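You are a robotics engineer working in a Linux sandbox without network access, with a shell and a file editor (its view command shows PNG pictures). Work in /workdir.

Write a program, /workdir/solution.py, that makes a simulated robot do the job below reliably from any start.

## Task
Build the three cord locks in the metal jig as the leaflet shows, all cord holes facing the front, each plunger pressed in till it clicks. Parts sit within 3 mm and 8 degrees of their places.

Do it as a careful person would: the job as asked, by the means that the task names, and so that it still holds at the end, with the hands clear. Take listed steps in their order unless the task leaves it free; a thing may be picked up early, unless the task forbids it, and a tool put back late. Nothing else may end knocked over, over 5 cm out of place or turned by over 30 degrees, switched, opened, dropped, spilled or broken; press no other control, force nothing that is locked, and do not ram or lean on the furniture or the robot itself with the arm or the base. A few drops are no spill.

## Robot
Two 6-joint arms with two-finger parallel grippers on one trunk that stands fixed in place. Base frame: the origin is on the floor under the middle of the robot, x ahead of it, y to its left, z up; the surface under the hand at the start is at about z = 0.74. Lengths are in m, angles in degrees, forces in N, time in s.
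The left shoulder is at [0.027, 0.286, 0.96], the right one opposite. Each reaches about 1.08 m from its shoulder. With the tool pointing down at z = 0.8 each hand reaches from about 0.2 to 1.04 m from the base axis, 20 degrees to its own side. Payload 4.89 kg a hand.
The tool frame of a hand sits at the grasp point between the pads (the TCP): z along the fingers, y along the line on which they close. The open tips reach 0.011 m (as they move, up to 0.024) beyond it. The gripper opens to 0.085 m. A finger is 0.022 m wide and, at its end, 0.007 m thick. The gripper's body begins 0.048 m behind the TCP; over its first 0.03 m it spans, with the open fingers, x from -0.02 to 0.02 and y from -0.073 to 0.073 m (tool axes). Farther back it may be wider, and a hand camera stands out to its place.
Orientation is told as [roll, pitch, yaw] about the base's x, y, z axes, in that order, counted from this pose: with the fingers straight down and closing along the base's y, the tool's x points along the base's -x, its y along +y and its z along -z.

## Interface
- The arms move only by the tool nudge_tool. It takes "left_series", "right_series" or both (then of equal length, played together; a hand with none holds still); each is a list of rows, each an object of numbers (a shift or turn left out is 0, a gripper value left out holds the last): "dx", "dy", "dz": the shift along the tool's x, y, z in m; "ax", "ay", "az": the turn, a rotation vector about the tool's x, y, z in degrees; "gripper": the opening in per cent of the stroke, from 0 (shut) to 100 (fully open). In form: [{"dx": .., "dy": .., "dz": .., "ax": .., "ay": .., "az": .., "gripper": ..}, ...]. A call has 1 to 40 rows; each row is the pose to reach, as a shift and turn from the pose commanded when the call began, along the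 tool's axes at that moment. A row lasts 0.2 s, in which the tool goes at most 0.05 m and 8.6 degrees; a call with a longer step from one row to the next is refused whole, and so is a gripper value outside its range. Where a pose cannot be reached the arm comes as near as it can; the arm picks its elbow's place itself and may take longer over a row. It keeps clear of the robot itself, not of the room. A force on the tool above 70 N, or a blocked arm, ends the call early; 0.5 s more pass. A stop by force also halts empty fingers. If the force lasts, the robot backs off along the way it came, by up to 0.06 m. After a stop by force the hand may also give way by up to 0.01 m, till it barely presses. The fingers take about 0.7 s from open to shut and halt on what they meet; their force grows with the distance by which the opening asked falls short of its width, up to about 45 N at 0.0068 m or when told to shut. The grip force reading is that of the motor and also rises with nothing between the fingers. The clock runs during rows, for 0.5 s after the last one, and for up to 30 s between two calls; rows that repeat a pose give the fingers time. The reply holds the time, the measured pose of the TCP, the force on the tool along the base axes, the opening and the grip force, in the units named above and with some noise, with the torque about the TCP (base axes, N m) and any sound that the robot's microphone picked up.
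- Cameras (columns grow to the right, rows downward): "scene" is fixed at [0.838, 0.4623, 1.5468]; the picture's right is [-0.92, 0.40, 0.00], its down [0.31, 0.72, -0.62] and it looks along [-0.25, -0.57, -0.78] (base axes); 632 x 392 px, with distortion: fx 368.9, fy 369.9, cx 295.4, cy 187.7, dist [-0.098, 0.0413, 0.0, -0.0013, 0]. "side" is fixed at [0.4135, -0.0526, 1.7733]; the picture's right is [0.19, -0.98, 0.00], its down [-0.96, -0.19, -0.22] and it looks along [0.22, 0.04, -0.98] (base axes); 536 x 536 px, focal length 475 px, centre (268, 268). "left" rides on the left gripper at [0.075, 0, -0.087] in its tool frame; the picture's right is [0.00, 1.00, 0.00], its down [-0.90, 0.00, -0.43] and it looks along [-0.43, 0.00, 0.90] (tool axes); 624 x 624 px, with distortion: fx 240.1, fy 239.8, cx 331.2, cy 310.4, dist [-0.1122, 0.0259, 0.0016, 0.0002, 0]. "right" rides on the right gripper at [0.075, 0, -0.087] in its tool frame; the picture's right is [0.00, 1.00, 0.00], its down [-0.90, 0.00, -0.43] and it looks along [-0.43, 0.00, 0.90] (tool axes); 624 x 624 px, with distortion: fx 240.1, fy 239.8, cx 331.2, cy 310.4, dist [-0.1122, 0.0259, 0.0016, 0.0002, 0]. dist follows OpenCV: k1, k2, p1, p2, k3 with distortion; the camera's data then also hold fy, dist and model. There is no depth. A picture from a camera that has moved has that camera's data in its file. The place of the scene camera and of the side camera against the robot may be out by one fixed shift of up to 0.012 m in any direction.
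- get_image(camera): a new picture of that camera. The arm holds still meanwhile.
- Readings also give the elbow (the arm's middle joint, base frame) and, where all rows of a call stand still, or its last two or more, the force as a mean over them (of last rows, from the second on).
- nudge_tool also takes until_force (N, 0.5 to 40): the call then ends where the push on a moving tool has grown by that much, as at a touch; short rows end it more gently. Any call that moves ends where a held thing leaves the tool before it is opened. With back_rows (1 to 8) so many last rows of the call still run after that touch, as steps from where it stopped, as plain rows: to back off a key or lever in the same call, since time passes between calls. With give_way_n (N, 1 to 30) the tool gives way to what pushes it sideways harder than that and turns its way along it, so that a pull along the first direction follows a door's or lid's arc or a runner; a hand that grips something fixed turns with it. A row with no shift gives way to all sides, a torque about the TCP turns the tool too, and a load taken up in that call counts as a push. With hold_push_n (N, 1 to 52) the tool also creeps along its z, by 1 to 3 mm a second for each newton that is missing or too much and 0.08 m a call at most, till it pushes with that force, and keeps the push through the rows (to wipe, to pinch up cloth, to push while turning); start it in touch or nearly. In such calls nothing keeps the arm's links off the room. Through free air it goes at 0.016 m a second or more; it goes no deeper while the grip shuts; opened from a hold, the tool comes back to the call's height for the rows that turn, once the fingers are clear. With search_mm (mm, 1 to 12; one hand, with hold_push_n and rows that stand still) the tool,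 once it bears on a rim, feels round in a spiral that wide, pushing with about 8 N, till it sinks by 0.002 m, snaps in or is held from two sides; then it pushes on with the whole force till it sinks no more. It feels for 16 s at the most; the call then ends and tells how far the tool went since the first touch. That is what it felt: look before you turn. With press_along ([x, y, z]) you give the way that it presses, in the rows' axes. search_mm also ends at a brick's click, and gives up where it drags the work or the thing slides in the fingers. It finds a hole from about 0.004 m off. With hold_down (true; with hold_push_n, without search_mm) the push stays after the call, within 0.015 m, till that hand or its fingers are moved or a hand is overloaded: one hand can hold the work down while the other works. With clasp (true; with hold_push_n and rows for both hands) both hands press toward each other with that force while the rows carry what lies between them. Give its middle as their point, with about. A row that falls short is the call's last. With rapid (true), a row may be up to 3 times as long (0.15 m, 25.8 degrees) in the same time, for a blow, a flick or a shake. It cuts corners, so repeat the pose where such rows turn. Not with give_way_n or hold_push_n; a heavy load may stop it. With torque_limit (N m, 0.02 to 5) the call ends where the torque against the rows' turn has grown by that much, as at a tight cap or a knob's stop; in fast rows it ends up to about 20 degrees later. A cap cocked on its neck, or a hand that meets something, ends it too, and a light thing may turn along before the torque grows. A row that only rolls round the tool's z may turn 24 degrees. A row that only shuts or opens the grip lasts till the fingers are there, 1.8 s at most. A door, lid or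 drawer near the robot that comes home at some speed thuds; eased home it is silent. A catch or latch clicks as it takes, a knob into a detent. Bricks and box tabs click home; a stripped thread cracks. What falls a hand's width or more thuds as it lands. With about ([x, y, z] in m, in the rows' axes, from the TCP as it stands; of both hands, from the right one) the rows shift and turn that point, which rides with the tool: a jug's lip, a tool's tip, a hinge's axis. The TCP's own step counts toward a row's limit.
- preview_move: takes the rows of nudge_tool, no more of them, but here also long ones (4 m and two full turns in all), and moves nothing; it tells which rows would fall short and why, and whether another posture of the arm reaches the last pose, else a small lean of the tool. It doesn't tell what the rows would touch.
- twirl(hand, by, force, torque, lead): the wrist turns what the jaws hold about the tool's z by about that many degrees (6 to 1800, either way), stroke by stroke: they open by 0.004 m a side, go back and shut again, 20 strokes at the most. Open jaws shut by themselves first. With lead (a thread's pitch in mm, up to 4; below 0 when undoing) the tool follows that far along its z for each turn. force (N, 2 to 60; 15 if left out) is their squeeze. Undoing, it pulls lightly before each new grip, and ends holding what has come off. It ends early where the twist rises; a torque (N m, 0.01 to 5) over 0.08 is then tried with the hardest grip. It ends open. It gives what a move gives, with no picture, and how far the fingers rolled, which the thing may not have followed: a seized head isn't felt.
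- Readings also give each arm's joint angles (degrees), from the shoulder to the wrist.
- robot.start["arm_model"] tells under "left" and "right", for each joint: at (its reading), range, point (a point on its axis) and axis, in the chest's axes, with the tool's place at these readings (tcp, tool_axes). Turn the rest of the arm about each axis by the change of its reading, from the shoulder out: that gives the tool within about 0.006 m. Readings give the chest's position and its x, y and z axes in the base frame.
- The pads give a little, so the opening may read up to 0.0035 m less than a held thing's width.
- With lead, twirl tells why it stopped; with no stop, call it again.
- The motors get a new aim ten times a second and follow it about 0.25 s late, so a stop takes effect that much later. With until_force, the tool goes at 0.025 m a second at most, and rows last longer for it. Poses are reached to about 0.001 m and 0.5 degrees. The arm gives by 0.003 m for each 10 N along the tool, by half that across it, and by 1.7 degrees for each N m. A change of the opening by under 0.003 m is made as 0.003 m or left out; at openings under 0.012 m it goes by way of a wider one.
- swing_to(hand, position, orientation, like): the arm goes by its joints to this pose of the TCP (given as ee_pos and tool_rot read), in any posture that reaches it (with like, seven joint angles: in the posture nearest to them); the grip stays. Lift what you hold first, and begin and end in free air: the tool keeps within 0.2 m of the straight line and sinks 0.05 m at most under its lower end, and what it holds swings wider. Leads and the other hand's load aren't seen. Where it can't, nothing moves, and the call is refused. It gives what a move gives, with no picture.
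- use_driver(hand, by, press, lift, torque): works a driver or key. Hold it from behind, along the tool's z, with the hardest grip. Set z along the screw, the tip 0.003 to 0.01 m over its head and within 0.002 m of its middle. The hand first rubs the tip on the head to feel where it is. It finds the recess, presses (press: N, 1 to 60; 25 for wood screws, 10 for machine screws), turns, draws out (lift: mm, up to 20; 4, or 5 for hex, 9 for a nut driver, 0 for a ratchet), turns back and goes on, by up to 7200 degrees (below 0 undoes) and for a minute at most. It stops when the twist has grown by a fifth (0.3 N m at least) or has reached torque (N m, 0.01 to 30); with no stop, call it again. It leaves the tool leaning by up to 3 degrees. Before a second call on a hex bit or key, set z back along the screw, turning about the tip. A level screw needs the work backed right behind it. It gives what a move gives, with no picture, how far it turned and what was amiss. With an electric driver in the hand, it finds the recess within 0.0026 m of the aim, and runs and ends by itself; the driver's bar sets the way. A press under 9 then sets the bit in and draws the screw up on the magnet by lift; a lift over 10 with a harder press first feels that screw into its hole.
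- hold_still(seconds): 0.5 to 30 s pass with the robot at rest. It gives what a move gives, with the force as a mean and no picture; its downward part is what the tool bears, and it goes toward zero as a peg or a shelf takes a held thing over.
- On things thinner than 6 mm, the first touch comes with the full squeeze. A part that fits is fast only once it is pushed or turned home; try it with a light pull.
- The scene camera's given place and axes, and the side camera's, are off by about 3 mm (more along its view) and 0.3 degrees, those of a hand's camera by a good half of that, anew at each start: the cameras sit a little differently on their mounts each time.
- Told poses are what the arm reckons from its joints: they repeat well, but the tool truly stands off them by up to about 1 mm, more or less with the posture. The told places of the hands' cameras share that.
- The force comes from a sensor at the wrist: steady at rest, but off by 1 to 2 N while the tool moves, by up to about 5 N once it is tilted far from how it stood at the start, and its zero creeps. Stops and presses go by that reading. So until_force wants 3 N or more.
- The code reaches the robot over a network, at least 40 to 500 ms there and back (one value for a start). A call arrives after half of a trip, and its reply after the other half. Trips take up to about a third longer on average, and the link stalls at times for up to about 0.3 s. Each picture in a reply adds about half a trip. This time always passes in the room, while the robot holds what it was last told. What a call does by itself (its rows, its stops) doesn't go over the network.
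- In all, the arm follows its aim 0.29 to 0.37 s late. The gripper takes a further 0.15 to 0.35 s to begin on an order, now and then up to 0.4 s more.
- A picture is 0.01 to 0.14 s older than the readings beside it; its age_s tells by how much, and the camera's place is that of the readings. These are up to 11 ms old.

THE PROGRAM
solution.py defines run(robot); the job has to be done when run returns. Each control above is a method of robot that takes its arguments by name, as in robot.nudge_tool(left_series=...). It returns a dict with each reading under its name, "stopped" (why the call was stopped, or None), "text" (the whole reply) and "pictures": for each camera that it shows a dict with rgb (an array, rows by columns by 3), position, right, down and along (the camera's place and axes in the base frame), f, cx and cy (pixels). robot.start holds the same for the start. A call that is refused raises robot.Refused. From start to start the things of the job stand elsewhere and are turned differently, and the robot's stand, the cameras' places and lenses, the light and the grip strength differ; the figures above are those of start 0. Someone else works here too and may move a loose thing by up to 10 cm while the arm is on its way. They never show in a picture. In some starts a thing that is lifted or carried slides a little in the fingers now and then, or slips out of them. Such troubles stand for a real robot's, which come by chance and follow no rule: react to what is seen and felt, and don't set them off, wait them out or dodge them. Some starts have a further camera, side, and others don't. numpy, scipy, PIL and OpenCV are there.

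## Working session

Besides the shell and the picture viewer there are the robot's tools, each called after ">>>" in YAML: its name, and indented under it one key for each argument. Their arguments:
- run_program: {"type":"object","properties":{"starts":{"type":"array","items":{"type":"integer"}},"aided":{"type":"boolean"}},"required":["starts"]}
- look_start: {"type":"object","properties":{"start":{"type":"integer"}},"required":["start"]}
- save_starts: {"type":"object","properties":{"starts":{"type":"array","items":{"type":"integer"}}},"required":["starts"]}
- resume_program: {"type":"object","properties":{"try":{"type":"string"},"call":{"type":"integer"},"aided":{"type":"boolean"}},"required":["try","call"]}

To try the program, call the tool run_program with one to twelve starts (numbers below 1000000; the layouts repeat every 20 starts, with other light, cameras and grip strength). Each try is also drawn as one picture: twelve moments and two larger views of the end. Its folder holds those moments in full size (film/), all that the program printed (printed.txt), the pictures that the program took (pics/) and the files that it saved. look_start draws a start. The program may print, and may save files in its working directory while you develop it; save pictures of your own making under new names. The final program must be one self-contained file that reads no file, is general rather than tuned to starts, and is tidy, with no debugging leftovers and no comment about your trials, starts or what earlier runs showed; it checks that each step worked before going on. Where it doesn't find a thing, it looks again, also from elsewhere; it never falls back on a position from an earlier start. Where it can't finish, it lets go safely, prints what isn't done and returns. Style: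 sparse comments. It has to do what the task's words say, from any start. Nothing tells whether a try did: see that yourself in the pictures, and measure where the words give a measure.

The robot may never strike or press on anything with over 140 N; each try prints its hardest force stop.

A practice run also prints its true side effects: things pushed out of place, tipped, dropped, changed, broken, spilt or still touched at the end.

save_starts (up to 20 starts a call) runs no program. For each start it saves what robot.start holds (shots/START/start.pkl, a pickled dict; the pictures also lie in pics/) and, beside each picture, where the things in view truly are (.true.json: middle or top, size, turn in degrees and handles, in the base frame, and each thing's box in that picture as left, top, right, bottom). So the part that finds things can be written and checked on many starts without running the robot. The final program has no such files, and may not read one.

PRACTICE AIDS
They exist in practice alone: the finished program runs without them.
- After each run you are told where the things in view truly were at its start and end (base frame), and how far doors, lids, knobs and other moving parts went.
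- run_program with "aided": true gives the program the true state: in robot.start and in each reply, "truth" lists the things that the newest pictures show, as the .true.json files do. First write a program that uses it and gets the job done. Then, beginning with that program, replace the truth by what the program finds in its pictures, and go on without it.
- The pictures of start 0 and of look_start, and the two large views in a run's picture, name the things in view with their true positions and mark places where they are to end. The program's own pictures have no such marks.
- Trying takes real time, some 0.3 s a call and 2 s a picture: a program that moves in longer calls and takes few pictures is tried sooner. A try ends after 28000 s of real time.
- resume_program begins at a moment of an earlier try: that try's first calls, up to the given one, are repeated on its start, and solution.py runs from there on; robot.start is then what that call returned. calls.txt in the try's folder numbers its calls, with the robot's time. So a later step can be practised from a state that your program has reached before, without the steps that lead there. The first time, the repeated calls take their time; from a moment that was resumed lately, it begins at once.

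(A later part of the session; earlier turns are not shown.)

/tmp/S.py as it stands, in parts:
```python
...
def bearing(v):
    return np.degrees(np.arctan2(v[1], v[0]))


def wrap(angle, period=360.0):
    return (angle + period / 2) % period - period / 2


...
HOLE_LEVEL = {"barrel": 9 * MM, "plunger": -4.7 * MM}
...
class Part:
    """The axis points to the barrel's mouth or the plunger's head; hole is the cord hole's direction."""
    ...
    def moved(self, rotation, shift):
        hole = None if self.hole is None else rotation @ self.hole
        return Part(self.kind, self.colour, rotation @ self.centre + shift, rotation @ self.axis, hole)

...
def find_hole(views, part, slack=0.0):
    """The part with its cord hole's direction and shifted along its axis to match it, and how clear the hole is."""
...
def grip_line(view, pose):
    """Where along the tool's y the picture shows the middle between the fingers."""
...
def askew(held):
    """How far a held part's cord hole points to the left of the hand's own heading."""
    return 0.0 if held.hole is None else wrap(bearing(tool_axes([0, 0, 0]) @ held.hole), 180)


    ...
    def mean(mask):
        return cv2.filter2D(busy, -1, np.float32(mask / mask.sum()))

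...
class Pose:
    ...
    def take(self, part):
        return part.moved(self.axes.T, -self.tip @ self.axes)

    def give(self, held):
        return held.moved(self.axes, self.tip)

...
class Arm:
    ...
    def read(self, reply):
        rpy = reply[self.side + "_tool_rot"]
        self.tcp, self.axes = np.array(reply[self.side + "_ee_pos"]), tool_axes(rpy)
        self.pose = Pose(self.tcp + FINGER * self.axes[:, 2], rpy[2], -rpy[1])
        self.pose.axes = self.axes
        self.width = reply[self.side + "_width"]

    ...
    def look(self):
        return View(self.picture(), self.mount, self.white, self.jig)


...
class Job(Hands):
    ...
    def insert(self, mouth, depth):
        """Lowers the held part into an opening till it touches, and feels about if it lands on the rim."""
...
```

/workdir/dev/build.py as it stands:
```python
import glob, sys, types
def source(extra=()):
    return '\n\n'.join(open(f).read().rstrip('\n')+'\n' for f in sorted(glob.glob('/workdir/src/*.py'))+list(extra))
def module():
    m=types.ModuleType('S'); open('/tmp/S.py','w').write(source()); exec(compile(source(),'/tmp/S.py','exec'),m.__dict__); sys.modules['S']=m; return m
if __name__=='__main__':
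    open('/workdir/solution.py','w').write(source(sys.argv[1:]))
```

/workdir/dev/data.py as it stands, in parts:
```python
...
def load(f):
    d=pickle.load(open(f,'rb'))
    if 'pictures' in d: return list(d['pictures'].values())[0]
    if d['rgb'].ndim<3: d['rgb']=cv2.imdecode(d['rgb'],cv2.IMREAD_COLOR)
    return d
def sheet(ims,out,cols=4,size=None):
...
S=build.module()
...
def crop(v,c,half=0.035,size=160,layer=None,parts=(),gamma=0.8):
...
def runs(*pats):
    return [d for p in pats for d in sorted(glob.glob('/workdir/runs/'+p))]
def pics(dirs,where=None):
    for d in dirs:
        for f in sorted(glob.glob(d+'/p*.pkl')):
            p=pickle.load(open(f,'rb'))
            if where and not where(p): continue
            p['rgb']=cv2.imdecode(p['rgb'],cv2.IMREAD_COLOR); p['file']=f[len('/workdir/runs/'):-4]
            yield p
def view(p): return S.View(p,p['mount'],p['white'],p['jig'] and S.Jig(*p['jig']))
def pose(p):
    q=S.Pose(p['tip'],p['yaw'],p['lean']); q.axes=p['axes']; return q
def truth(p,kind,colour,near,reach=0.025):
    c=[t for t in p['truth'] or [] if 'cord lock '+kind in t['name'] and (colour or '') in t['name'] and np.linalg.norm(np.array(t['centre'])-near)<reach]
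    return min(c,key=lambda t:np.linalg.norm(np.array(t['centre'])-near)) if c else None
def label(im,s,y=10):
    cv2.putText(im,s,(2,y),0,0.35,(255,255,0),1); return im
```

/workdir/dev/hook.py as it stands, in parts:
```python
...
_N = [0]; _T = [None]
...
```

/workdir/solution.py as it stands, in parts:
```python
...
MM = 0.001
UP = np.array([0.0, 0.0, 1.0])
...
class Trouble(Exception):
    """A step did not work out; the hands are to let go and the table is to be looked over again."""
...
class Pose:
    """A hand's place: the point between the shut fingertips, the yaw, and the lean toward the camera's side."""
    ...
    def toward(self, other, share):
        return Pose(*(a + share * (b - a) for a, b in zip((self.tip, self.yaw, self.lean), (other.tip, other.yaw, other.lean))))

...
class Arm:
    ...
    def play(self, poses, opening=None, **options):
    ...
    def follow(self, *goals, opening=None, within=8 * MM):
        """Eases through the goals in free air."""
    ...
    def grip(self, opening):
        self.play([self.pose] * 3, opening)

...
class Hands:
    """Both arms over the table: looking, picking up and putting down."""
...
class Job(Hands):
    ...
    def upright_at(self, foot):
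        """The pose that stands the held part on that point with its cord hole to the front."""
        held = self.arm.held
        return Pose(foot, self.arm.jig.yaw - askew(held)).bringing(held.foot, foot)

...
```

```bash
cd /workdir && cat > dev/t_hand2.py <<'E'
import sys; sys.path.insert(0,'/workdir/dev')
from data import *
R=[]
for p in pics(runs(*sys.argv[1:]),lambda p:'line_up' in p['where'] and p['held'] and p['held'][0]=='plunger'):
    v=view(p); P=pose(p); held=S.Part(*p['held'])
    t=truth(p,'plunger',held.colour,P.give(held).centre)
    if not t: continue
    h=held.moved(np.eye(3),[0,S.grip_line(v,P)-held.centre[1],0])
    seen,cl=S.find_hole([v],P.give(h),0.004)
    e=lambda q:S.wrap(S.bearing(q.hole)-t['yaw']-90,180)
    R.append((held.colour,e(P.give(held)),e(seen),cl,S.askew(P.take(seen)),p['side'],p['file']))
for c in S.POCKETS:
    a=np.array([r[1:4] for r in R if r[0]==c and abs(r[1])<7]); print(c,len(a),'mean',a.mean(0),'sd',a.std(0),'max',abs(a).max(0),'corr',np.corrcoef(a[:,0],a[:,1])[0,1])
for r in R:
    if abs(r[2])>2.3: print(r[0],np.round(r[1:5],1),r[5:])
E
time python dev/t_hand2.py '011*' '012*' '014*'
```

```text
red 30 mean [-0.62 -0.52  1.23] sd [1.3  1.3  0.22] max [4.7  3.42 1.65] corr 0.3273893185744339
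black 28 mean [-1.15 -0.19  1.46] sd [1.3  1.33 0.27] max [3.97 2.71 2.05] corr 0.2717537291545857
teal 24 mean [-1.17 -0.26  1.25] sd [1.47 2.18 0.2 ] max [4.1  5.37 1.64] corr 0.42722836632669847
black [-34.1  -3.1   1.2  31.1] ('right', '011_start64/p083')
teal [-12.4   2.7   1.2  14.7] ('right', '011_start64/p091')
teal [ 0.1  2.6  1.4 14.5] ('right', '011_start64/p092')
red [ 29.2   2.8   1.3 -26.6] ('right', '011_start69/p099')
red [ -0.2   2.5   1.  -26.7] ('right', '011_start69/p100')
teal [12.4  2.7  1.4 -9.6] ('right', '011_start69/p115')
black [ 32.3  -2.6   1.9 -34.9] ('right', '011_start70/p087')
teal [-1.9 -2.5  1.1 -1.3] ('right', '012_start65/p088')
teal [-2.9 -2.9  1.   0.2] ('right', '012_start66/p094')
red [-2.1 -3.4  0.9 -0.6] ('right', '012_start96/p097')
red [-3.2 -3.   0.9  0.2] ('right', '014_start100/p070')
teal [-3.9 -5.4  0.9 -1.7] ('right', '014_start100/p084')
teal [-0.1 -3.9  1.3 -4.1] ('right', '014_start101/p085')
teal [-3.  -3.3  1.3 -3.1] ('right', '014_start101/p086')
black [-1.9 -2.3  1.6 -0.5] ('right', '014_start102/p081')
black [-2.9 -2.7  1.7 -0.2] ('right', '014_start102/p082')
teal [-2.   2.3  0.9  4.6] ('right', '014_start103/p085')
teal [-0.5  2.5  1.2  2.7] ('right', '014_start104/p102')
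real	0m13.251s
user	0m25.138s
sys	0m0.436s
```

```bash
cd /workdir && cat > dev/t_look.py <<'E'
import sys; sys.path.insert(0,'/workdir/dev')
from data import *
ims=[]
for f in sys.argv[1:]:
    p=load('runs/'+f+'.pkl'); v=view(p); P=pose(p); held=S.Part(*p['held'])
    h=held.moved(np.eye(3),[0,S.grip_line(v,P)-held.centre[1],0])
    seen,cl=S.find_hole([v],P.give(h),0.004)
    a=np.radians(np.arange(0,360,20))[:,None]; side=np.cross(seen.axis,seen.hole); sg=np.sign(seen.hole@(v.origin-seen.centre))
    ring=seen.centre+S.HOLE_LEVEL['plunger']*seen.axis+0.00325*(np.cos(a)*side+np.sin(a)*seen.axis)+sg*seen.hole*np.sqrt(0.007**2-(0.00325*np.cos(a))**2)
    ims.append(crop(v,seen.centre,0.02,320,parts=[seen,ring],gamma=0.55))
sheet(ims,'v/look.png',4)
E
python dev/t_look.py 014_start100/p084 014_start101/p085 012_start96/p097 014_start104/p102
```

```text
(no output)
```

View /workdir/v/look.png

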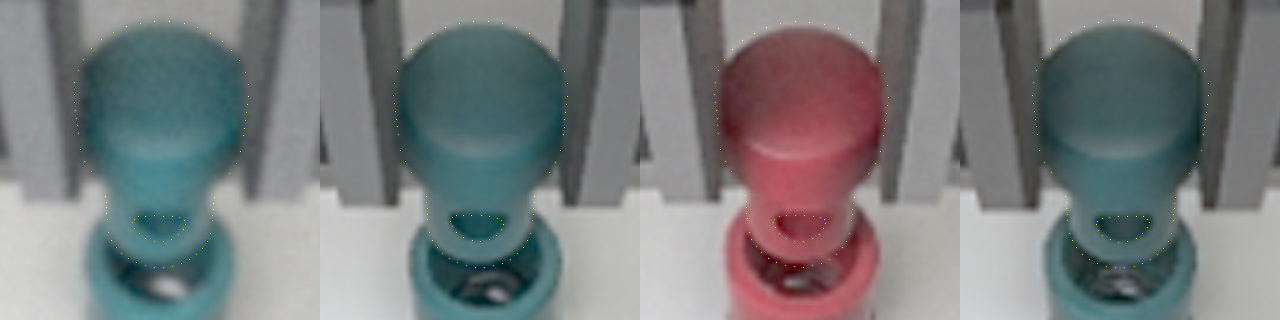

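```bash
cd /workdir && cat > dev/fault.py <<'E'
# ======== practice only: injected faults
_RNG = [None]; _FAULTS = [0]
def _rng(arm):
    if _RNG[0] is None: _RNG[0] = np.random.default_rng(int(arm.robot.start["pictures"]["left"]["rgb"].sum()))
    return _RNG[0]
_travel = Hands.travel
def _travel2(self, goal, opening=None, arm=None):
    a = arm or self.arm
    if a.held and _FAULTS[0] < 4 and _rng(a).random() < 0.33:
        _FAULTS[0] += 1
        share = min(1.0, _rng(a).uniform(0.1, 1.15))
        stop = a.pose.toward(goal, share); stop.tip[2] = max(stop.tip[2], min(goal.tip[2], 0.80), 0.79)
        _travel(self, stop)
        name, a.held = a.held.name, None
        print("FAULT drop", name, np.round(a.pose.tip * 1e3), round(share, 2), "p%d" % _N[0])
        a.play([Pose(a.pose.tip + [*_rng(a).normal(0, 0.004, 2), 0], a.pose.yaw, a.pose.lean)] * 3, a.width + 0.012)
        a.grip(0.0)
        raise Trouble(f"the {name} slipped out of the fingers")
    return _travel(self, goal, opening, arm)
Hands.travel = _travel2
_insert = Job.insert
def _insert2(self, mouth, depth):
    a = self.arm
    if _rng(a).random() < 0.2:
        off = _rng(a).choice([-1, 1]) * _rng(a).uniform(1.5, 3.0) * MM
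        print("FAULT offset", a.held.name, round(off * 1e3, 1), "p%d" % _N[0])
        a.held.centre[0] += off
        a.follow(self.upright_at(mouth + 8 * MM * UP))
    return _insert(self, mouth, depth)
Job.insert = _insert2
E
python dev/build.py dev/hook.py dev/fault.py; tail -3 solution.py
```

```text
        a.follow(self.upright_at(mouth + 8 * MM * UP))
    return _insert(self, mouth, depth)
Job.insert = _insert2
```

>>> run_program:
  starts: [110,111,112,113,114,118]
  aided: true

```text
start 110: the program ran to its end; ended at 1416 s after 709 calls; force stops 0; side effects: none; picture: runs/015_start110/film.png
truly, at the start (base frame, m): red cord lock barrel middle [0.694, 0.149, 0.756], turned 155.0 degrees; cord lock spring middle [0.654, 0.172, 0.747], turned 70.0 degrees; black cord lock barrel middle [0.399, 0.172, 0.756], turned -136.0 degrees; cord lock spring middle [0.547, -0.225, 0.747], turned -117.0 degrees; teal cord lock barrel middle [0.815, 0.249, 0.756], turned -71.0 degrees; cord lock spring middle [0.756, 0.019, 0.747], turned -67.0 degrees; red cord lock plunger middle [0.652, -0.235, 0.749], turned -33.0 degrees; black cord lock plunger middle [0.53, -0.146, 0.763], turned -95.0 degrees; teal cord lock plunger middle [0.589, -0.151, 0.763], turned -95.0 degrees; barrel block middle [0.62, 0.255, 0.746], turned -90.0 degrees; brass bag foot middle [0.56, -0.29, 0.754], turned -90.0 degrees; spring block middle [0.592, -0.123, 0.746], turned -95.0 degrees; brass bag foot middle [0.63, -0.29, 0.754], turned -90.0 degrees; brass bag foot middle [0.56, -0.35, 0.754], turned -90.0 degrees; brass bag foot middle [0.63, -0.35, 0.754], turned -90.0 degrees; leaflet middle [0.899, 0.004, 0.873], turned -86.0 degrees
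truly, at the end (base frame, m): red cord lock barrel middle [0.595, 0.13, 0.761], turned 89.0 degrees; cord lock spring middle [0.595, 0.13, 0.756], turned 96.0 degrees; black cord lock barrel middle [0.595, 0.07, 0.761], turned 90.0 degrees; cord lock spring middle [0.594, 0.069, 0.756], turned -108.0 degrees; teal cord lock barrel middle [0.595, 0.01, 0.761], turned -90.0 degrees; cord lock spring middle [0.595, 0.011, 0.756], turned -84.0 degrees; red cord lock plunger middle [0.595, 0.13, 0.778], turned -91.0 degrees; black cord lock plunger middle [0.595, 0.07, 0.778], turned -87.0 degrees; teal cord lock plunger middle [0.587, -0.044, 0.749], turned -82.0 degrees; brass bag foot middle [0.56, -0.35, 0.754], turned -90.0 degrees; brass bag foot middle [0.56, -0.29, 0.754], turned -90.0 degrees; brass bag foot middle [0.63, -0.35, 0.754], turned -90.0 degrees; red bottom panel middle [0.66, -0.52, 0.755], turned -90.0 degrees; brass bag foot middle [0.63, -0.29, 0.754], turned -90.0 degrees; barrel block middle [0.62, 0.255, 0.746], turned -90.0 degrees; panel rest middle [0.705, -0.52, 0.747], turned -90.0 degrees
FAULT drop black barrel [495. 122. 790.] 0.49 p36
At the black lock's barrel, the black barrel slipped out of the fingers; looking again.
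At the black lock's barrel, the black barrel is no longer as it was; looking again.
At the black lock's barrel, the black barrel is no longer as it was; looking again.
FAULT offset black barrel -1.9 p103
FAULT drop teal plunger [593. -38. 800.] 0.71 p157
At the teal lock's plunger, the teal plunger slipped out of the fingers; looking again.
At the teal lock's plunger, the fingers met something at the teal plunger; looking again.
At the teal lock's plunger, the fingers met something at the teal plunger; looking again.
At the teal lock's plunger, the fingers have no room at the teal plunger; looking again.
At the teal lock's plunger, the fingers have no room at the teal plunger; looking again.
At the teal lock's plunger, the fingers met something at the teal plunger; looking again.
At the teal lock's plunger, the fingers have no room at the teal plunger; looking again.
Not done: plunger of the teal lock.

start 111: the program ran to its end; ended at 1394 s after 831 calls; force stops 0; side effects: none; picture: runs/015_start111/film.png
truly, at the start (base frame, m): red cord lock barrel middle [0.678, 0.13, 0.756], turned 125.0 degrees; cord lock spring middle [0.537, 0.137, 0.747], turned -6.0 degrees; black cord lock barrel middle [0.664, -0.003, 0.756], turned -26.0 degrees; cord lock spring middle [0.504, -0.085, 0.747], turned -52.0 degrees; teal cord lock barrel middle [0.73, 0.025, 0.756], turned -49.0 degrees; cord lock spring middle [0.438, -0.044, 0.747], turned -3.0 degrees; red cord lock plunger middle [0.628, -0.218, 0.763], turned -68.0 degrees; black cord lock plunger middle [0.516, -0.262, 0.763], turned -68.0 degrees; teal cord lock plunger middle [0.572, -0.24, 0.763], turned -68.0 degrees; spring block middle [0.561, -0.214, 0.746], turned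 -68.0 degrees; brass bag foot middle [0.56, -0.34, 0.754], turned -90.0 degrees; brass bag foot middle [0.63, -0.34, 0.754], turned -90.0 degrees; barrel block middle [0.62, 0.205, 0.746], turned -90.0 degrees; brass bag foot middle [0.56, -0.4, 0.754], turned -90.0 degrees; brass bag foot middle [0.63, -0.4, 0.754], turned -90.0 degrees
truly, at the end (base frame, m): red cord lock barrel middle [0.596, 0.079, 0.761], turned 90.0 degrees; cord lock spring middle [0.597, 0.079, 0.756], turned -21.0 degrees; black cord lock barrel middle [0.596, 0.02, 0.761], turned -90.0 degrees; cord lock spring middle [0.576, 0.013, 0.762], turned 4.0 degrees; teal cord lock barrel middle [0.596, -0.04, 0.761], turned -89.0 degrees; cord lock spring middle [0.596, 0.02, 0.756], turned -15.0 degrees; red cord lock plunger middle [0.596, 0.079, 0.778], turned -89.0 degrees; black cord lock plunger middle [0.596, 0.02, 0.778], turned -89.0 degrees; teal cord lock plunger middle [0.596, -0.04, 0.778], turned -90.0 degrees; brass bag foot middle [0.56, -0.4, 0.754], turned -90.0 degrees; brass bag foot middle [0.56, -0.34, 0.754], turned -90.0 degrees; brass bag foot middle [0.63, -0.4, 0.754], turned -90.0 degrees; brass bag foot middle [0.63, -0.34, 0.754], turned -90.0 degrees; red bottom panel middle [0.66, -0.57, 0.755], turned -90.0 degrees; spring block middle [0.561, -0.214, 0.746], turned -68.0 degrees; panel rest middle [0.705, -0.57, 0.747], turned -90.0 degrees
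At the red lock's barrel, the red barrel slipped out of the fingers; looking again.
FAULT drop red barrel [645. 107. 790.] 0.34 p46
At the red lock's barrel, the red barrel slipped out of the fingers; looking again.
FAULT drop teal barrel [690.   5. 790.] 0.3 p79
At the teal lock's barrel, the teal barrel slipped out of the fingers; looking again.
At the teal lock's barrel, no loose teal barrel was found; looking again.
FAULT drop spring [576.  -3. 792.] 0.78 p129
At the black lock's spring, the spring slipped out of the fingers; looking again.
At the teal lock's spring, no loose steel spring was found; looking again.
At the teal lock's spring, no loose steel spring was found; looking again.
At the teal lock's spring, no loose steel spring was found; looking again.
At the teal lock's spring, no loose steel spring was found; looking again.
At the teal lock's spring, the fingers have no room at the spring; looking again.
At the teal lock's spring, no loose steel spring was found; looking again.
FAULT offset teal plunger 2.6 p300
At the teal lock's plunger, the teal plunger did not go in; looking again.
All three cord locks are built.

start 112: the program ran to its end; ended at 1775 s after 875 calls; force stops 0; side effects: none; picture: runs/015_start112/film.png
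truly, at the start (base frame, m): red cord lock barrel middle [0.691, 0.013, 0.756], turned -147.0 degrees; cord lock spring middle [0.512, -0.176, 0.747], turned 140.0 degrees; black cord lock barrel middle [0.661, -0.085, 0.756], turned -60.0 degrees; cord lock spring middle [0.531, 0.01, 0.747], turned -151.0 degrees; teal cord lock barrel middle [0.485, 0.216, 0.756], turned 27.0 degrees; cord lock spring middle [0.806, -0.274, 0.747], turned 82.0 degrees; red cord lock plunger middle [0.725, -0.27, 0.763], turned -98.0 degrees; black cord lock plunger middle [0.606, -0.252, 0.763], turned -98.0 degrees; teal cord lock plunger middle [0.665, -0.261, 0.763], turned -98.0 degrees; spring block middle [0.669, -0.233, 0.746], turned -98.0 degrees; brass bag foot middle [0.63, -0.39, 0.754], turned -90.0 degrees; brass bag foot middle [0.56, -0.39, 0.754], turned -90.0 degrees; brass bag foot middle [0.63, -0.45, 0.754], turned -90.0 degrees; brass bag foot middle [0.56, -0.45, 0.754], turned -90.0 degrees; barrel block middle [0.62, 0.155, 0.746], turned -90.0 degrees; red bottom panel middle [0.66, -0.62, 0.755], turned -90.0 degrees
truly, at the end (base frame, m): red cord lock barrel middle [0.592, 0.03, 0.763], turned -90.0 degrees; cord lock spring middle [0.512, -0.176, 0.747], turned 140.0 degrees; black cord lock barrel middle [0.592, -0.034, 0.765], turned -85.0 degrees; cord lock spring middle [0.531, 0.01, 0.747], turned -151.0 degrees; teal cord lock barrel middle [0.596, -0.086, 0.763], turned 57.0 degrees; cord lock spring middle [0.806, -0.274, 0.747], turned 82.0 degrees; red cord lock plunger middle [0.725, -0.27, 0.763], turned -98.0 degrees; black cord lock plunger middle [0.606, -0.252, 0.763], turned -98.0 degrees; teal cord lock plunger middle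 [0.665, -0.261, 0.763], turned -98.0 degrees; brass bag foot middle [0.56, -0.45, 0.754], turned -90.0 degrees; brass bag foot middle [0.56, -0.39, 0.754], turned -90.0 degrees; brass bag foot middle [0.63, -0.45, 0.754], turned -90.0 degrees; brass bag foot middle [0.63, -0.39, 0.754], turned -90.0 degrees; red bottom panel middle [0.66, -0.62, 0.755], turned -90.0 degrees; panel rest middle [0.705, -0.62, 0.747], turned -90.0 degrees; spring block middle [0.669, -0.233, 0.746], turned -98.0 degrees
FAULT drop red barrel [605.  28. 790.] 0.9 p28
At the red lock's barrel, the red barrel slipped out of the fingers; looking again.
At the red lock's barrel, no loose red barrel was found; looking again.
At the red lock's barrel, no loose red barrel was found; looking again.
At the red lock's barrel, no loose red barrel was found; looking again.
At the red lock's barrel, no loose red barrel was found; looking again.
At the red lock's barrel, no loose red barrel was found; looking again.
At the red lock's barrel, no loose red barrel was found; looking again.
FAULT drop black barrel [600. -32. 790.] 0.95 p152
At the black lock's barrel, the black barrel slipped out of the fingers; looking again.
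At the black lock's barrel, no loose black barrel was found; looking again.
At the black lock's barrel, no loose black barrel was found; looking again.
At the black lock's barrel, no loose black barrel was found; looking again.
At the black lock's barrel, no loose black barrel was found; looking again.
At the black lock's barrel, no loose black barrel was found; looking again.
At the black lock's barrel, no loose black barrel was found; looking again.
FAULT drop teal barrel [597. -90. 789.] 1.0 p267
At the teal lock's barrel, the teal barrel slipped out of the fingers; looking again.
At the teal lock's barrel, no loose teal barrel was found; looking again.
At the teal lock's barrel, no loose teal barrel was found; looking again.
At the teal lock's barrel, no loose teal barrel was found; looking again.
At the teal lock's barrel, no loose teal barrel was found; looking again.
At the teal lock's barrel, no loose teal barrel was found; looking again.
At the teal lock's barrel, no loose teal barrel was found; looking again.
Not done: barrel of the red lock, barrel of the black lock, barrel of the teal lock, spring of the red lock, spring of the black lock, spring of the teal lock, plunger of the red lock, plunger of the black lock, plunger of the teal lock.

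start 113: the program ran to its end; ended at 876 s after 502 calls; force stops 0; side effects: none; picture: runs/015_start113/film.png
truly, at the start (base frame, m): red cord lock barrel middle [0.72, 0.098, 0.756], turned 56.0 degrees; cord lock spring middle [0.497, 0.027, 0.747], turned 176.0 degrees; black cord lock barrel middle [0.634, 0.312, 0.756], turned 65.0 degrees; cord lock spring middle [0.444, -0.117, 0.747], turned -140.0 degrees; teal cord lock barrel middle [0.474, 0.245, 0.756], turned 60.0 degrees; cord lock spring middle [0.485, -0.014, 0.747], turned 156.0 degrees; red cord lock plunger middle [0.698, -0.215, 0.763], turned -98.0 degrees; black cord lock plunger middle [0.579, -0.198, 0.763], turned -98.0 degrees; teal cord lock plunger middle [0.638, -0.207, 0.763], turned -98.0 degrees; spring block middle [0.642, -0.179, 0.746], turned -98.0 degrees; brass bag foot middle [0.56, -0.34, 0.754], turned -90.0 degrees; brass bag foot middle [0.63, -0.34, 0.754], turned -90.0 degrees; brass bag foot middle [0.56, -0.4, 0.754], turned -90.0 degrees; brass bag foot middle [0.63, -0.4, 0.754], turned -90.0 degrees; barrel block middle [0.62, 0.205, 0.746], turned -90.0 degrees; leaflet middle [0.878, 0.055, 0.873], turned -85.0 degrees
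truly, at the end (base frame, m): red cord lock barrel middle [0.596, 0.08, 0.761], turned 91.0 degrees; cord lock spring middle [0.597, 0.08, 0.756], turned 157.0 degrees; black cord lock barrel middle [0.596, 0.021, 0.761], turned 90.0 degrees; cord lock spring middle [0.596, 0.021, 0.756], turned -135.0 degrees; teal cord lock barrel middle [0.597, -0.04, 0.761], turned 90.0 degrees; cord lock spring middle [0.596, -0.04, 0.756], turned -48.0 degrees; red cord lock plunger middle [0.596, 0.08, 0.778], turned -88.0 degrees; black cord lock plunger middle [0.596, 0.021, 0.778], turned -89.0 degrees; teal cord lock plunger middle [0.597, -0.04, 0.778], turned -89.0 degrees; brass bag foot middle [0.56, -0.4, 0.754], turned -90.0 degrees; brass bag foot middle [0.56, -0.34, 0.754], turned -90.0 degrees; brass bag foot middle [0.63, -0.4, 0.754], turned -90.0 degrees; brass bag foot middle [0.63, -0.34, 0.754], turned -90.0 degrees; red bottom panel middle [0.66, -0.57, 0.755], turned -90.0 degrees; panel rest middle [0.705, -0.57, 0.747], turned -90.0 degrees; barrel block middle [0.62, 0.205, 0.746], turned -90.0 degrees
FAULT drop red barrel [596.  81. 790.] 1.0 p28
At the red lock's barrel, the red barrel slipped out of the fingers; looking again.
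FAULT drop black barrel [627. 257. 790.] 0.19 p46
At the black lock's barrel, the black barrel slipped out of the fingers; looking again.
At the black lock's barrel, no loose black barrel was found; looking again.
FAULT drop spring [550.   6. 794.] 0.59 p104
At the black lock's spring, the spring slipped out of the fingers; looking again.
FAULT drop red plunger [ 670. -134.  801.] 0.27 p141
At the red lock's plunger, the red plunger slipped out of the fingers; looking again.
All three cord locks are built.

start 114: the program ran to its end; ended at 1287 s after 657 calls; force stops 0; side effects: none; picture: runs/015_start114/film.png
truly, at the start (base frame, m): red cord lock barrel middle [0.489, 0.093, 0.756], turned 95.0 degrees; cord lock spring middle [0.557, 0.135, 0.747], turned -64.0 degrees; black cord lock barrel middle [0.769, 0.126, 0.756], turned 166.0 degrees; cord lock spring middle [0.735, 0.175, 0.747], turned 89.0 degrees; teal cord lock barrel middle [0.741, 0.405, 0.756], turned -38.0 degrees; cord lock spring middle [0.53, -0.136, 0.747], turned -147.0 degrees; red cord lock plunger middle [0.739, -0.158, 0.763], turned -99.0 degrees; black cord lock plunger middle [0.621, -0.138, 0.763], turned -99.0 degrees; teal cord lock plunger middle [0.68, -0.148, 0.763], turned -99.0 degrees; spring block middle [0.684, -0.121, 0.746], turned -99.0 degrees; brass bag foot middle [0.61, -0.24, 0.754], turned -90.0 degrees; brass bag foot middle [0.68, -0.24, 0.754], turned -90.0 degrees; barrel block middle [0.67, 0.305, 0.746], turned -90.0 degrees; brass bag foot middle [0.61, -0.3, 0.754], turned -90.0 degrees; brass bag foot middle [0.68, -0.3, 0.754], turned -90.0 degrees; leaflet middle [0.929, 0.021, 0.873], turned -96.0 degrees
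truly, at the end (base frame, m): red cord lock barrel middle [0.645, 0.18, 0.761], turned 90.0 degrees; black cord lock barrel middle [0.705, 0.149, 0.75], turned -176.0 degrees; cord lock spring middle [0.735, 0.175, 0.747], turned 89.0 degrees; teal cord lock barrel middle [0.646, 0.06, 0.761], turned -90.0 degrees; cord lock spring middle [0.646, 0.06, 0.756], turned -142.0 degrees; red cord lock plunger middle [0.645, 0.18, 0.778], turned -89.0 degrees; black cord lock plunger middle [0.621, -0.138, 0.763], turned -99.0 degrees; teal cord lock plunger middle [0.646, 0.06, 0.778], turned -89.0 degrees; brass bag foot middle [0.61, -0.3, 0.754], turned -90.0 degrees; red bottom panel middle [0.71, -0.47, 0.755], turned -90.0 degrees; brass bag foot middle [0.61, -0.24, 0.754], turned -90.0 degrees; barrel block middle [0.67, 0.305, 0.746], turned -90.0 degrees; brass bag foot middle [0.68, -0.3, 0.754], turned -90.0 degrees; panel rest middle [0.755, -0.47, 0.747], turned -90.0 degrees; brass bag foot middle [0.68, -0.24, 0.754], turned -90.0 degrees; bottom stiffener middle [0.797, -0.47, 0.756], turned -90.0 degrees
FAULT drop black barrel [691. 122. 791.] 0.63 p35
At the black lock's barrel, the black barrel slipped out of the fingers; looking again.
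At the black lock's barrel, no loose black barrel was found; looking again.
At the black lock's barrel, no loose black barrel was found; looking again.
At the black lock's barrel, no loose black barrel was found; looking again.
At the black lock's barrel, no loose black barrel was found; looking again.
At the black lock's barrel, no loose black barrel was found; looking again.
At the black lock's barrel, no loose black barrel was found; looking again.
FAULT drop red plunger [698.  -9. 801.] 0.44 p178
At the red lock's plunger, the red plunger slipped out of the fingers; looking again.
FAULT drop red plunger [545.  -0. 790.] 0.93 p200
At the red lock's plunger, the red plunger slipped out of the fingers; looking again.
FAULT offset red plunger -1.5 p223
FAULT drop teal plunger [661. -34. 801.] 0.55 p229
At the teal lock's plunger, the teal plunger slipped out of the fingers; looking again.
Not done: barrel of the black lock, spring of the black lock, plunger of the black lock.

start 118: the program ran to its end; ended at 792 s after 379 calls; force stops 0; side effects: none; picture: runs/015_start118/film.png
truly, at the start (base frame, m): red cord lock barrel middle [0.519, -0.001, 0.756], turned 82.0 degrees; cord lock spring middle [0.475, 0.072, 0.747], turned -7.0 degrees; black cord lock barrel middle [0.667, 0.062, 0.756], turned -76.0 degrees; cord lock spring middle [0.443, -0.173, 0.747], turned -56.0 degrees; teal cord lock barrel middle [0.422, 0.071, 0.756], turned 118.0 degrees; cord lock spring middle [0.549, -0.132, 0.747], turned 123.0 degrees; red cord lock plunger middle [0.746, -0.145, 0.749], turned 54.0 degrees; black cord lock plunger middle [0.552, -0.259, 0.763], turned -85.0 degrees; teal cord lock plunger middle [0.611, -0.254, 0.763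], turned -85.0 degrees; spring block middle [0.609, -0.226, 0.746], turned -85.0 degrees; brass bag foot middle [0.56, -0.34, 0.754], turned -90.0 degrees; barrel block middle [0.62, 0.205, 0.746], turned -90.0 degrees; brass bag foot middle [0.63, -0.34, 0.754], turned -90.0 degrees; brass bag foot middle [0.56, -0.4, 0.754], turned -90.0 degrees; brass bag foot middle [0.63, -0.4, 0.754], turned -90.0 degrees; red bottom panel middle [0.66, -0.57, 0.755], turned -90.0 degrees
truly, at the end (base frame, m): red cord lock barrel middle [0.596, 0.08, 0.761], turned 91.0 degrees; black cord lock barrel middle [0.597, 0.019, 0.761], turned -92.0 degrees; cord lock spring middle [0.596, -0.04, 0.756], turned -22.0 degrees; teal cord lock barrel middle [0.596, -0.04, 0.761], turned 90.0 degrees; cord lock spring middle [0.597, 0.019, 0.756], turned 129.0 degrees; red cord lock plunger middle [0.596, 0.08, 0.778], turned 91.0 degrees; black cord lock plunger middle [0.597, 0.019, 0.778], turned -92.0 degrees; teal cord lock plunger middle [0.596, -0.04, 0.778], turned -90.0 degrees; brass bag foot middle [0.56, -0.4, 0.754], turned -90.0 degrees; brass bag foot middle [0.56, -0.34, 0.754], turned -90.0 degrees; brass bag foot middle [0.63, -0.4, 0.754], turned -90.0 degrees; brass bag foot middle [0.63, -0.34, 0.754], turned -90.0 degrees; red bottom panel middle [0.66, -0.57, 0.755], turned -90.0 degrees; spring block middle [0.609, -0.226, 0.746], turned -85.0 degrees; panel rest middle [0.705, -0.57, 0.747], turned -90.0 degrees; barrel block middle [0.62, 0.205, 0.746], turned -90.0 degrees
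FAULT offset teal barrel -2.1 p43
FAULT drop teal plunger [596. -44. 806.] 0.98 p90
At the teal lock's plunger, the teal plunger slipped out of the fingers; looking again.
All three cord locks are built.
```

```bash
cd /workdir && python - <<'E'
import glob,re
n=0
for f in sorted(glob.glob('runs/0*/log.txt')):
    L=open(f).read().splitlines()
    for i,l in enumerate(L):
        if 'left the tool' in l:
            prev=[x for x in L[:i] if 'tip' in x][-1]
            g=lambda s:re.search(r'tip (\[.*?\])',s).group(1)
            print(f[5:-8],l.split()[3][:30],l.split()[4],re.search('held=(.*?) tip',l).group(1),g(prev),'->',g(l),re.search(r'err (\[.*?\])',l).group(1),l[l.index('stopped'):][:22], l[-25:])
E
ls runs/015_start111/film | head -20
```

```text
010_start44 follow<travel<line_up<insert rows20 red plunger [576.3 -10.3 773.7] -> [673.2 105.6 810.4] [-21.8 -24.1   8.5] stopped in row 14 (rig  is now the measured one 
010_start50 follow<travel<line_up<insert rows18 black barrel [399.6 171.8 773.5] -> [547.5  94.3 788.1] [-48.9  24.8   7.7] stopped in row 11 (lef  is now the measured one 
010_start56 follow<travel<line_up<insert rows26 teal barrel [653.9 283.8 775.3] -> [682.2  71.5 803.7] [-14.1 110.4  23.5] stopped in row 15 (lef  is now the measured one 
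010_start57 follow<travel<line_up<insert rows15 spring [625.6 -29.7 761.8] -> [672.9 -14.  797.5] [-72.6 -23.9   7.6] stopped in row 8 (righ  is now the measured one 
011_start69 follow<travel<line_up<fetch rows21 red barrel [448.5  21.3 774.4] -> [547.7  60.9 799.1] [-48.1 -19.1  15.1] stopped in row 13 (lef  is now the measured one 
012_start82 follow<travel<line_up<fetch rows12 red barrel [729.9  78.1 774.6] -> [647.1 129.3 784.5] [0.  0.  0.5] stopped in row 12 (lef  is now the measured one 
012_start96 follow<travel<line_up<fetch rows26 teal barrel [654.1 282.2 775.2] -> [662.9 216.6 806.3] [-33.9 256.7  23.2] stopped in row 9 (left  is now the measured one 
014_start109 follow<rise<line_up<fetch rows2 red barrel [449.4  20.9 759.9] -> [448.9  20.7 774.6] [-0.4 -0.2 -0.3] stopped in row 2 (left  is now the measured one 
014_start97 follow<travel<line_up<fetch rows25 teal barrel [639.7 310.3 774.2] -> [708.9 117.  807.5] [-36.8 106.9  24.4] stopped in row 14 (lef  is now the measured one 
014_start97 follow<travel<line_up<fetch rows23 red plunger [ 792.1 -197.5  783.2] -> [770.7 -46.  808.2] [  25.7 -176.     0.9] stopped in row 13 (rig  is now the measured one 
015_start111 follow<travel<_travel2<line_up rows11 red barrel [677.9 128.5 774.2] -> [633.9 102.3 799. ] [8.  5.2 9. ] stopped in row 7 (left  is now the measured one 
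00_0s.png
01_41s.png
02_97s.png
03_138s.png
04_204s.png
05_319s.png
06_453s.png
07_711s.png
08_842s.png
09_993s.png
10_1231s.png
11_1394s.png
```

```bash
cd /workdir && for s in 110 111 112 114; do echo == $s; grep "IDENT" runs/015_start$s/log.txt | cut -c7-110 | awk 'NR<=30' | tr -s ' ' | sed 's/array//' | grep -v "red plunger ->\|^$" | head -24; done; cat > dev/show.py <<'E'
import sys; sys.path.insert(0,'/workdir/dev')
from data import *
# show.py run:x,y,z:first-last ... crops round a point
ims=[]
for a in sys.argv[1:]:
    d,c,ns=a.split(':'); c=np.array(eval(c))/1e3
    for n in eval('['+ns+']'):
        p=load(runs(d)[0]+'/p%03d.pkl'%n); v=view(p)
        ims.append(label(crop(v,c,0.045,210,gamma=0.7),'%s %d %s'%(d,n,p['where'][1][:7])))
sheet(ims,'v/show.png',6)
E
```

```text
== 110
p27 red barrel -> ('red barrel', ([693.4, 149. , 756.1]), 0, -114)
p28 red barrel -> ('red barrel', ([693.5, 148.9, 756.1]), 0, -115)
p35 black barrel -> ('black barrel', ([398.2, 172. , 756.3]), 0, 134)
p36 black barrel -> ('black barrel', ([398.3, 172.1, 756.2]), 0, 134)
p53 black barrel -> ('black barrel', ([493. , 81. , 749.3]), 90, False)
p54 black barrel -> ('black barrel', ([492.4, 80.9, 749.9]), 90, False)
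p57 black barrel -> ('black barrel', ([475.9, 88.8, 755. ]), 180, False)
p58 black barrel -> None
p75 black barrel -> ('black barrel', ([475. , 89.2, 755.7]), 180, False)
p76 black barrel -> None
p93 black barrel -> ('black barrel', ([475.8, 88.7, 755. ]), 180, False)
p94 black barrel -> ('black barrel', ([475.8, 88.6, 755. ]), 180, False)
p97 black barrel -> ('black barrel', ([477.5, 86.3, 749.9]), 90, False)
p98 black barrel -> ('black barrel', ([477.6, 86.2, 749.8]), 90, False)
p101 black barrel -> ('black barrel', ([476.4, 89.8, 755.3]), 0, -143)
p102 black barrel -> ('black barrel', ([476.4, 89.9, 755.2]), 0, 37)
p108 teal barrel -> ('teal barrel', ([813.9, 249.1, 756.2]), 0, 21)
p109 teal barrel -> ('teal barrel', ([813.9, 249.1, 756.2]), 0, -159)
p112 teal barrel -> ('teal barrel', ([474.4, 170.3, 756.3]), 0, -140)
p113 teal barrel -> ('teal barrel', ([474.4, 170.3, 756.3]), 0, -141)
p118 spring -> ('spring', ([646.4, 103.5, 747.2]), 0, False)
p119 spring -> ('spring', ([646.4, 103.5, 747.2]), 0, False)
p124 spring -> ('spring', ([ 546.7, -225.2, 746.2]), 0, False)
p125 spring -> ('spring', ([ 546.7, -225.2, 746.2]), 0, False)
== 111
p27 red barrel -> ('red barrel', ([678.1, 129.3, 756.9]), 0, 34)
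p28 red barrel -> ('red barrel', ([678.2, 129.3, 756.9]), 0, 34)
p45 red barrel -> ('red barrel', ([668.4, 123.1, 756.9]), 0, -120)
p46 red barrel -> ('red barrel', ([668.5, 123.1, 756.9]), 0, 60)
p63 red barrel -> ('red barrel', ([645.1, 109.6, 756.9]), 0, 39)
p64 red barrel -> ('red barrel', ([645.2, 109.6, 756.9]), 0, 39)
p71 black barrel -> ('black barrel', ([664.1, -3.3, 756.5]), 0, -116)
p72 black barrel -> ('black barrel', ([664.1, -3.3, 756.5]), 0, -116)
p78 teal barrel -> ('teal barrel', ([730.1, 24.5, 756.9]), 0, -138)
p79 teal barrel -> ('teal barrel', ([730.1, 24.5, 756.9]), 0, 42)
p96 teal barrel -> None
p99 teal plunger -> ('teal plunger', ([ 572.5, -239.2, 762. ]), 0, 19)
p116 teal barrel -> ('teal barrel', ([727. , -36.3, 756.5]), 0, -150)
p117 teal barrel -> ('teal barrel', ([727.1, -36.3, 756.5]), 0, -150)
p122 spring -> ('spring', ([538. , 138. , 746.6]), 0, False)
p123 spring -> ('spring', ([538. , 138. , 746.6]), 0, False)
p128 spring -> ('spring', ([505.4, -84.1, 746.6]), 0, False)
p129 spring -> ('spring', ([505.4, -84.1, 746.6]), 0, False)
p146 spring -> ('spring', ([438. , -44.4, 747.5]), 0, False)
p147 spring -> ('spring', ([438. , -44.4, 747.5]), 0, False)
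p155 spring -> None
p157 spring -> None
p174 spring -> None
p176 spring -> None
== 112
p27 red barrel -> ('red barrel', ([691. , 13. , 756.9]), 0, 123)
p28 red barrel -> ('red barrel', ([691.2, 13. , 756.9]), 0, 124)
p151 black barrel -> ('black barrel', ([661.5, -85. , 756.1]), 0, -149)
p152 black barrel -> ('black barrel', ([661.6, -85. , 756.1]), 0, -149)
p169 black plunger -> ('black plunger', ([ 606.1, -252. , 762.1]), 0, 168)
p186 black plunger -> ('black plunger', ([ 606.2, -252. , 761.9]), 0, 168)
p189 black plunger -> None
p206 black plunger -> ('black plunger', ([ 606.1, -252. , 762.1]), 0, 169)
p223 black plunger -> ('black plunger', ([ 606.3, -251.9, 762.1]), 0, 167)
p240 black plunger -> ('black plunger', ([ 606.2, -251.8, 762. ]), 0, 169)
p243 black plunger -> None
p260 black plunger -> ('black plunger', ([ 606.1, -252. , 762. ]), 0, 169)
p263 black plunger -> None
p266 teal barrel -> ('teal barrel', ([484.3, 215.9, 757. ]), 0, 116)
p267 teal barrel -> ('teal barrel', ([484.4, 216. , 757. ]), 0, 116)
p284 teal plunger -> ('teal plunger', ([ 665.8, -260.5, 761.9]), 0, 168)
p287 teal plunger -> ('teal plunger', ([595.8, -85. , 765.1]), 82, False)
p304 teal plunger -> ('teal plunger', ([ 665.6, -260.5, 762. ]), 0, 169)
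== 114
p27 red barrel -> ('red barrel', ([489.6, 93.6, 756.6]), 0, 6)
p28 red barrel -> ('red barrel', ([489.6, 93.6, 756.6]), 0, -174)
p34 black barrel -> ('black barrel', ([769.4, 125.8, 756.6]), 0, 76)
p35 black barrel -> ('black barrel', ([769.5, 125.9, 756.8]), 0, -104)
p52 black barrel -> None
p55 black plunger -> ('black plunger', ([ 620. , -138.8, 761.6]), 0, 167)
p72 black barrel -> None
p75 black plunger -> ('black plunger', ([ 620. , -138.8, 761.7]), 0, 169)
p92 black barrel -> None
p95 black plunger -> ('black plunger', ([ 620. , -138.9, 761.6]), 0, 167)
p112 black barrel -> None
p115 black plunger -> ('black plunger', ([ 620.1, -139. , 761.6]), 0, 168)
p132 black barrel -> None
p135 black plunger -> ('black plunger', ([ 619.9, -138.8, 761.9]), 0, 168)
p152 black barrel -> None
p155 black plunger -> ('black plunger', ([ 619.9, -138.9, 761.8]), 0, 166)
p158 teal barrel -> ('teal barrel', ([740.8, 405. , 756.8]), 0, -127)
p159 teal barrel -> ('teal barrel', ([740.8, 405. , 756.6]), 0, 52)
p164 spring -> ('spring', ([556.6, 134.6, 747.1]), 0, False)
p165 spring -> ('spring', ([556.6, 134.6, 747.1]), 0, False)
p170 spring -> ('spring', ([ 530.4, -136.2, 747.1]), 0, False)
p171 spring -> ('spring', ([ 530.4, -136.2, 747.1]), 0, False)
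```

```bash
cd /workdir && python dev/show.py '015*110:(476,89,755):55,56,57,58' '015*110:(587,-44,749):172,173,174,175' '015*114:(705,149,750):50,51,52' '015*111:(576,13,762):148,149,150,175' '015*112:(596,30,763):41,42' '015*112:(592,-34,765):165,166' '015*112:(596,-86,763):280,281,285,286,287'; grep -n "in_place\|IDENT\|insert" runs/015_start111/log.txt | awk '$2>1000' | tail -32 | cut -c1-150 | tr -s ' '
```

```text
344:IDENT p198 spring -> None
346:IDENT p199 spring -> None
348:IDENT p200 spring -> None
350:IDENT p201 spring -> None
352:IDENT p202 spring -> None
373:IDENT p218 spring -> None
376:IDENT p220 spring -> None
378:IDENT p221 spring -> None
381:IDENT p223 spring -> None
402:IDENT p240 spring -> ('spring', array([577. , 10.3, 750.6]), 90, False)
422:IDENT p256 spring -> None
424:IDENT p257 spring -> None
426:IDENT p258 spring -> None
428:IDENT p259 spring -> None
430:IDENT p260 spring -> None
432:IDENT p261 spring -> None
454:IDENT p279 red plunger -> ('red plunger', array([ 628.3, -217.4, 762.1]), 0, 19)
456:IDENT p280 red plunger -> ('red plunger', array([ 628.3, -217.4, 762.1]), 0, 19)
472:IDENT p284 red plunger -> ('red plunger', array([476.8, 81.6, 754. ]), 0, -167)
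474:IDENT p285 red plunger -> ('red plunger', array([476.8, 81.7, 754. ]), 0, -167)
484:1191.1 p286 r feel_down<insert<_insert2<install rows19 held=red plunger tip [597.7 79.5 783.6] yaw -1.1 lean 0.2 err [ 0.5 -0.1 4.5] w 19.8 F [ 
493:IDENT p291 black plunger -> ('black plunger', array([ 516.8, -261.7, 762. ]), 0, 20)
495:IDENT p292 black plunger -> ('black plunger', array([ 516.8, -261.7, 762. ]), 0, -160)
506:1238.0 p293 r feel_down<insert<_insert2<install rows19 held=black plunger tip [597.5 20.2 783.6] yaw -0.4 lean -0.1 err [0.4 0.1 4.5] w 19.8 F [-
515:IDENT p298 teal plunger -> ('teal plunger', array([ 572.4, -239.4, 762.1]), 0, 18)
517:IDENT p299 teal plunger -> ('teal plunger', array([ 572.5, -239.4, 762.1]), 0, -163)
528:1279.5 p300 r follow<_insert2<install rows2 held=teal plunger tip [599. -39.8 804.8] yaw -3.1 lean -0.1 err [ 0.1 -0.2 -0.4] w 19.8 F [-0.9 -0.1 
529:1281.9 p300 r feel_down<insert<_insert2<install rows19 held=teal plunger tip [599.3 -39.5 797. ] yaw -3.1 lean -0.1 err [ 0.4 0.1 17.8] w 19.8 F 
530:1291.2 p300 r insert<_insert2<install rows2 held=teal plunger tip [596.5 -38.4 791.9] yaw -3.1 lean 0.1 err [-2.7 1.1 -5.1] w 19.8 F [-0.1 -0.5 
555:IDENT p317 teal plunger -> ('teal plunger', array([485.1, -40.4, 754.6]), 0, 13)
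557:IDENT p318 teal plunger -> ('teal plunger', array([485.1, -40.5, 754.5]), 0, -167)
566:1375.7 p319 l feel_down<insert<_insert2<install rows19 held=teal plunger tip [596.7 -40.1 784.1] yaw -1.2 lean 0.2 err [-0.2 -0. 4.4] w 19.8 F [
```

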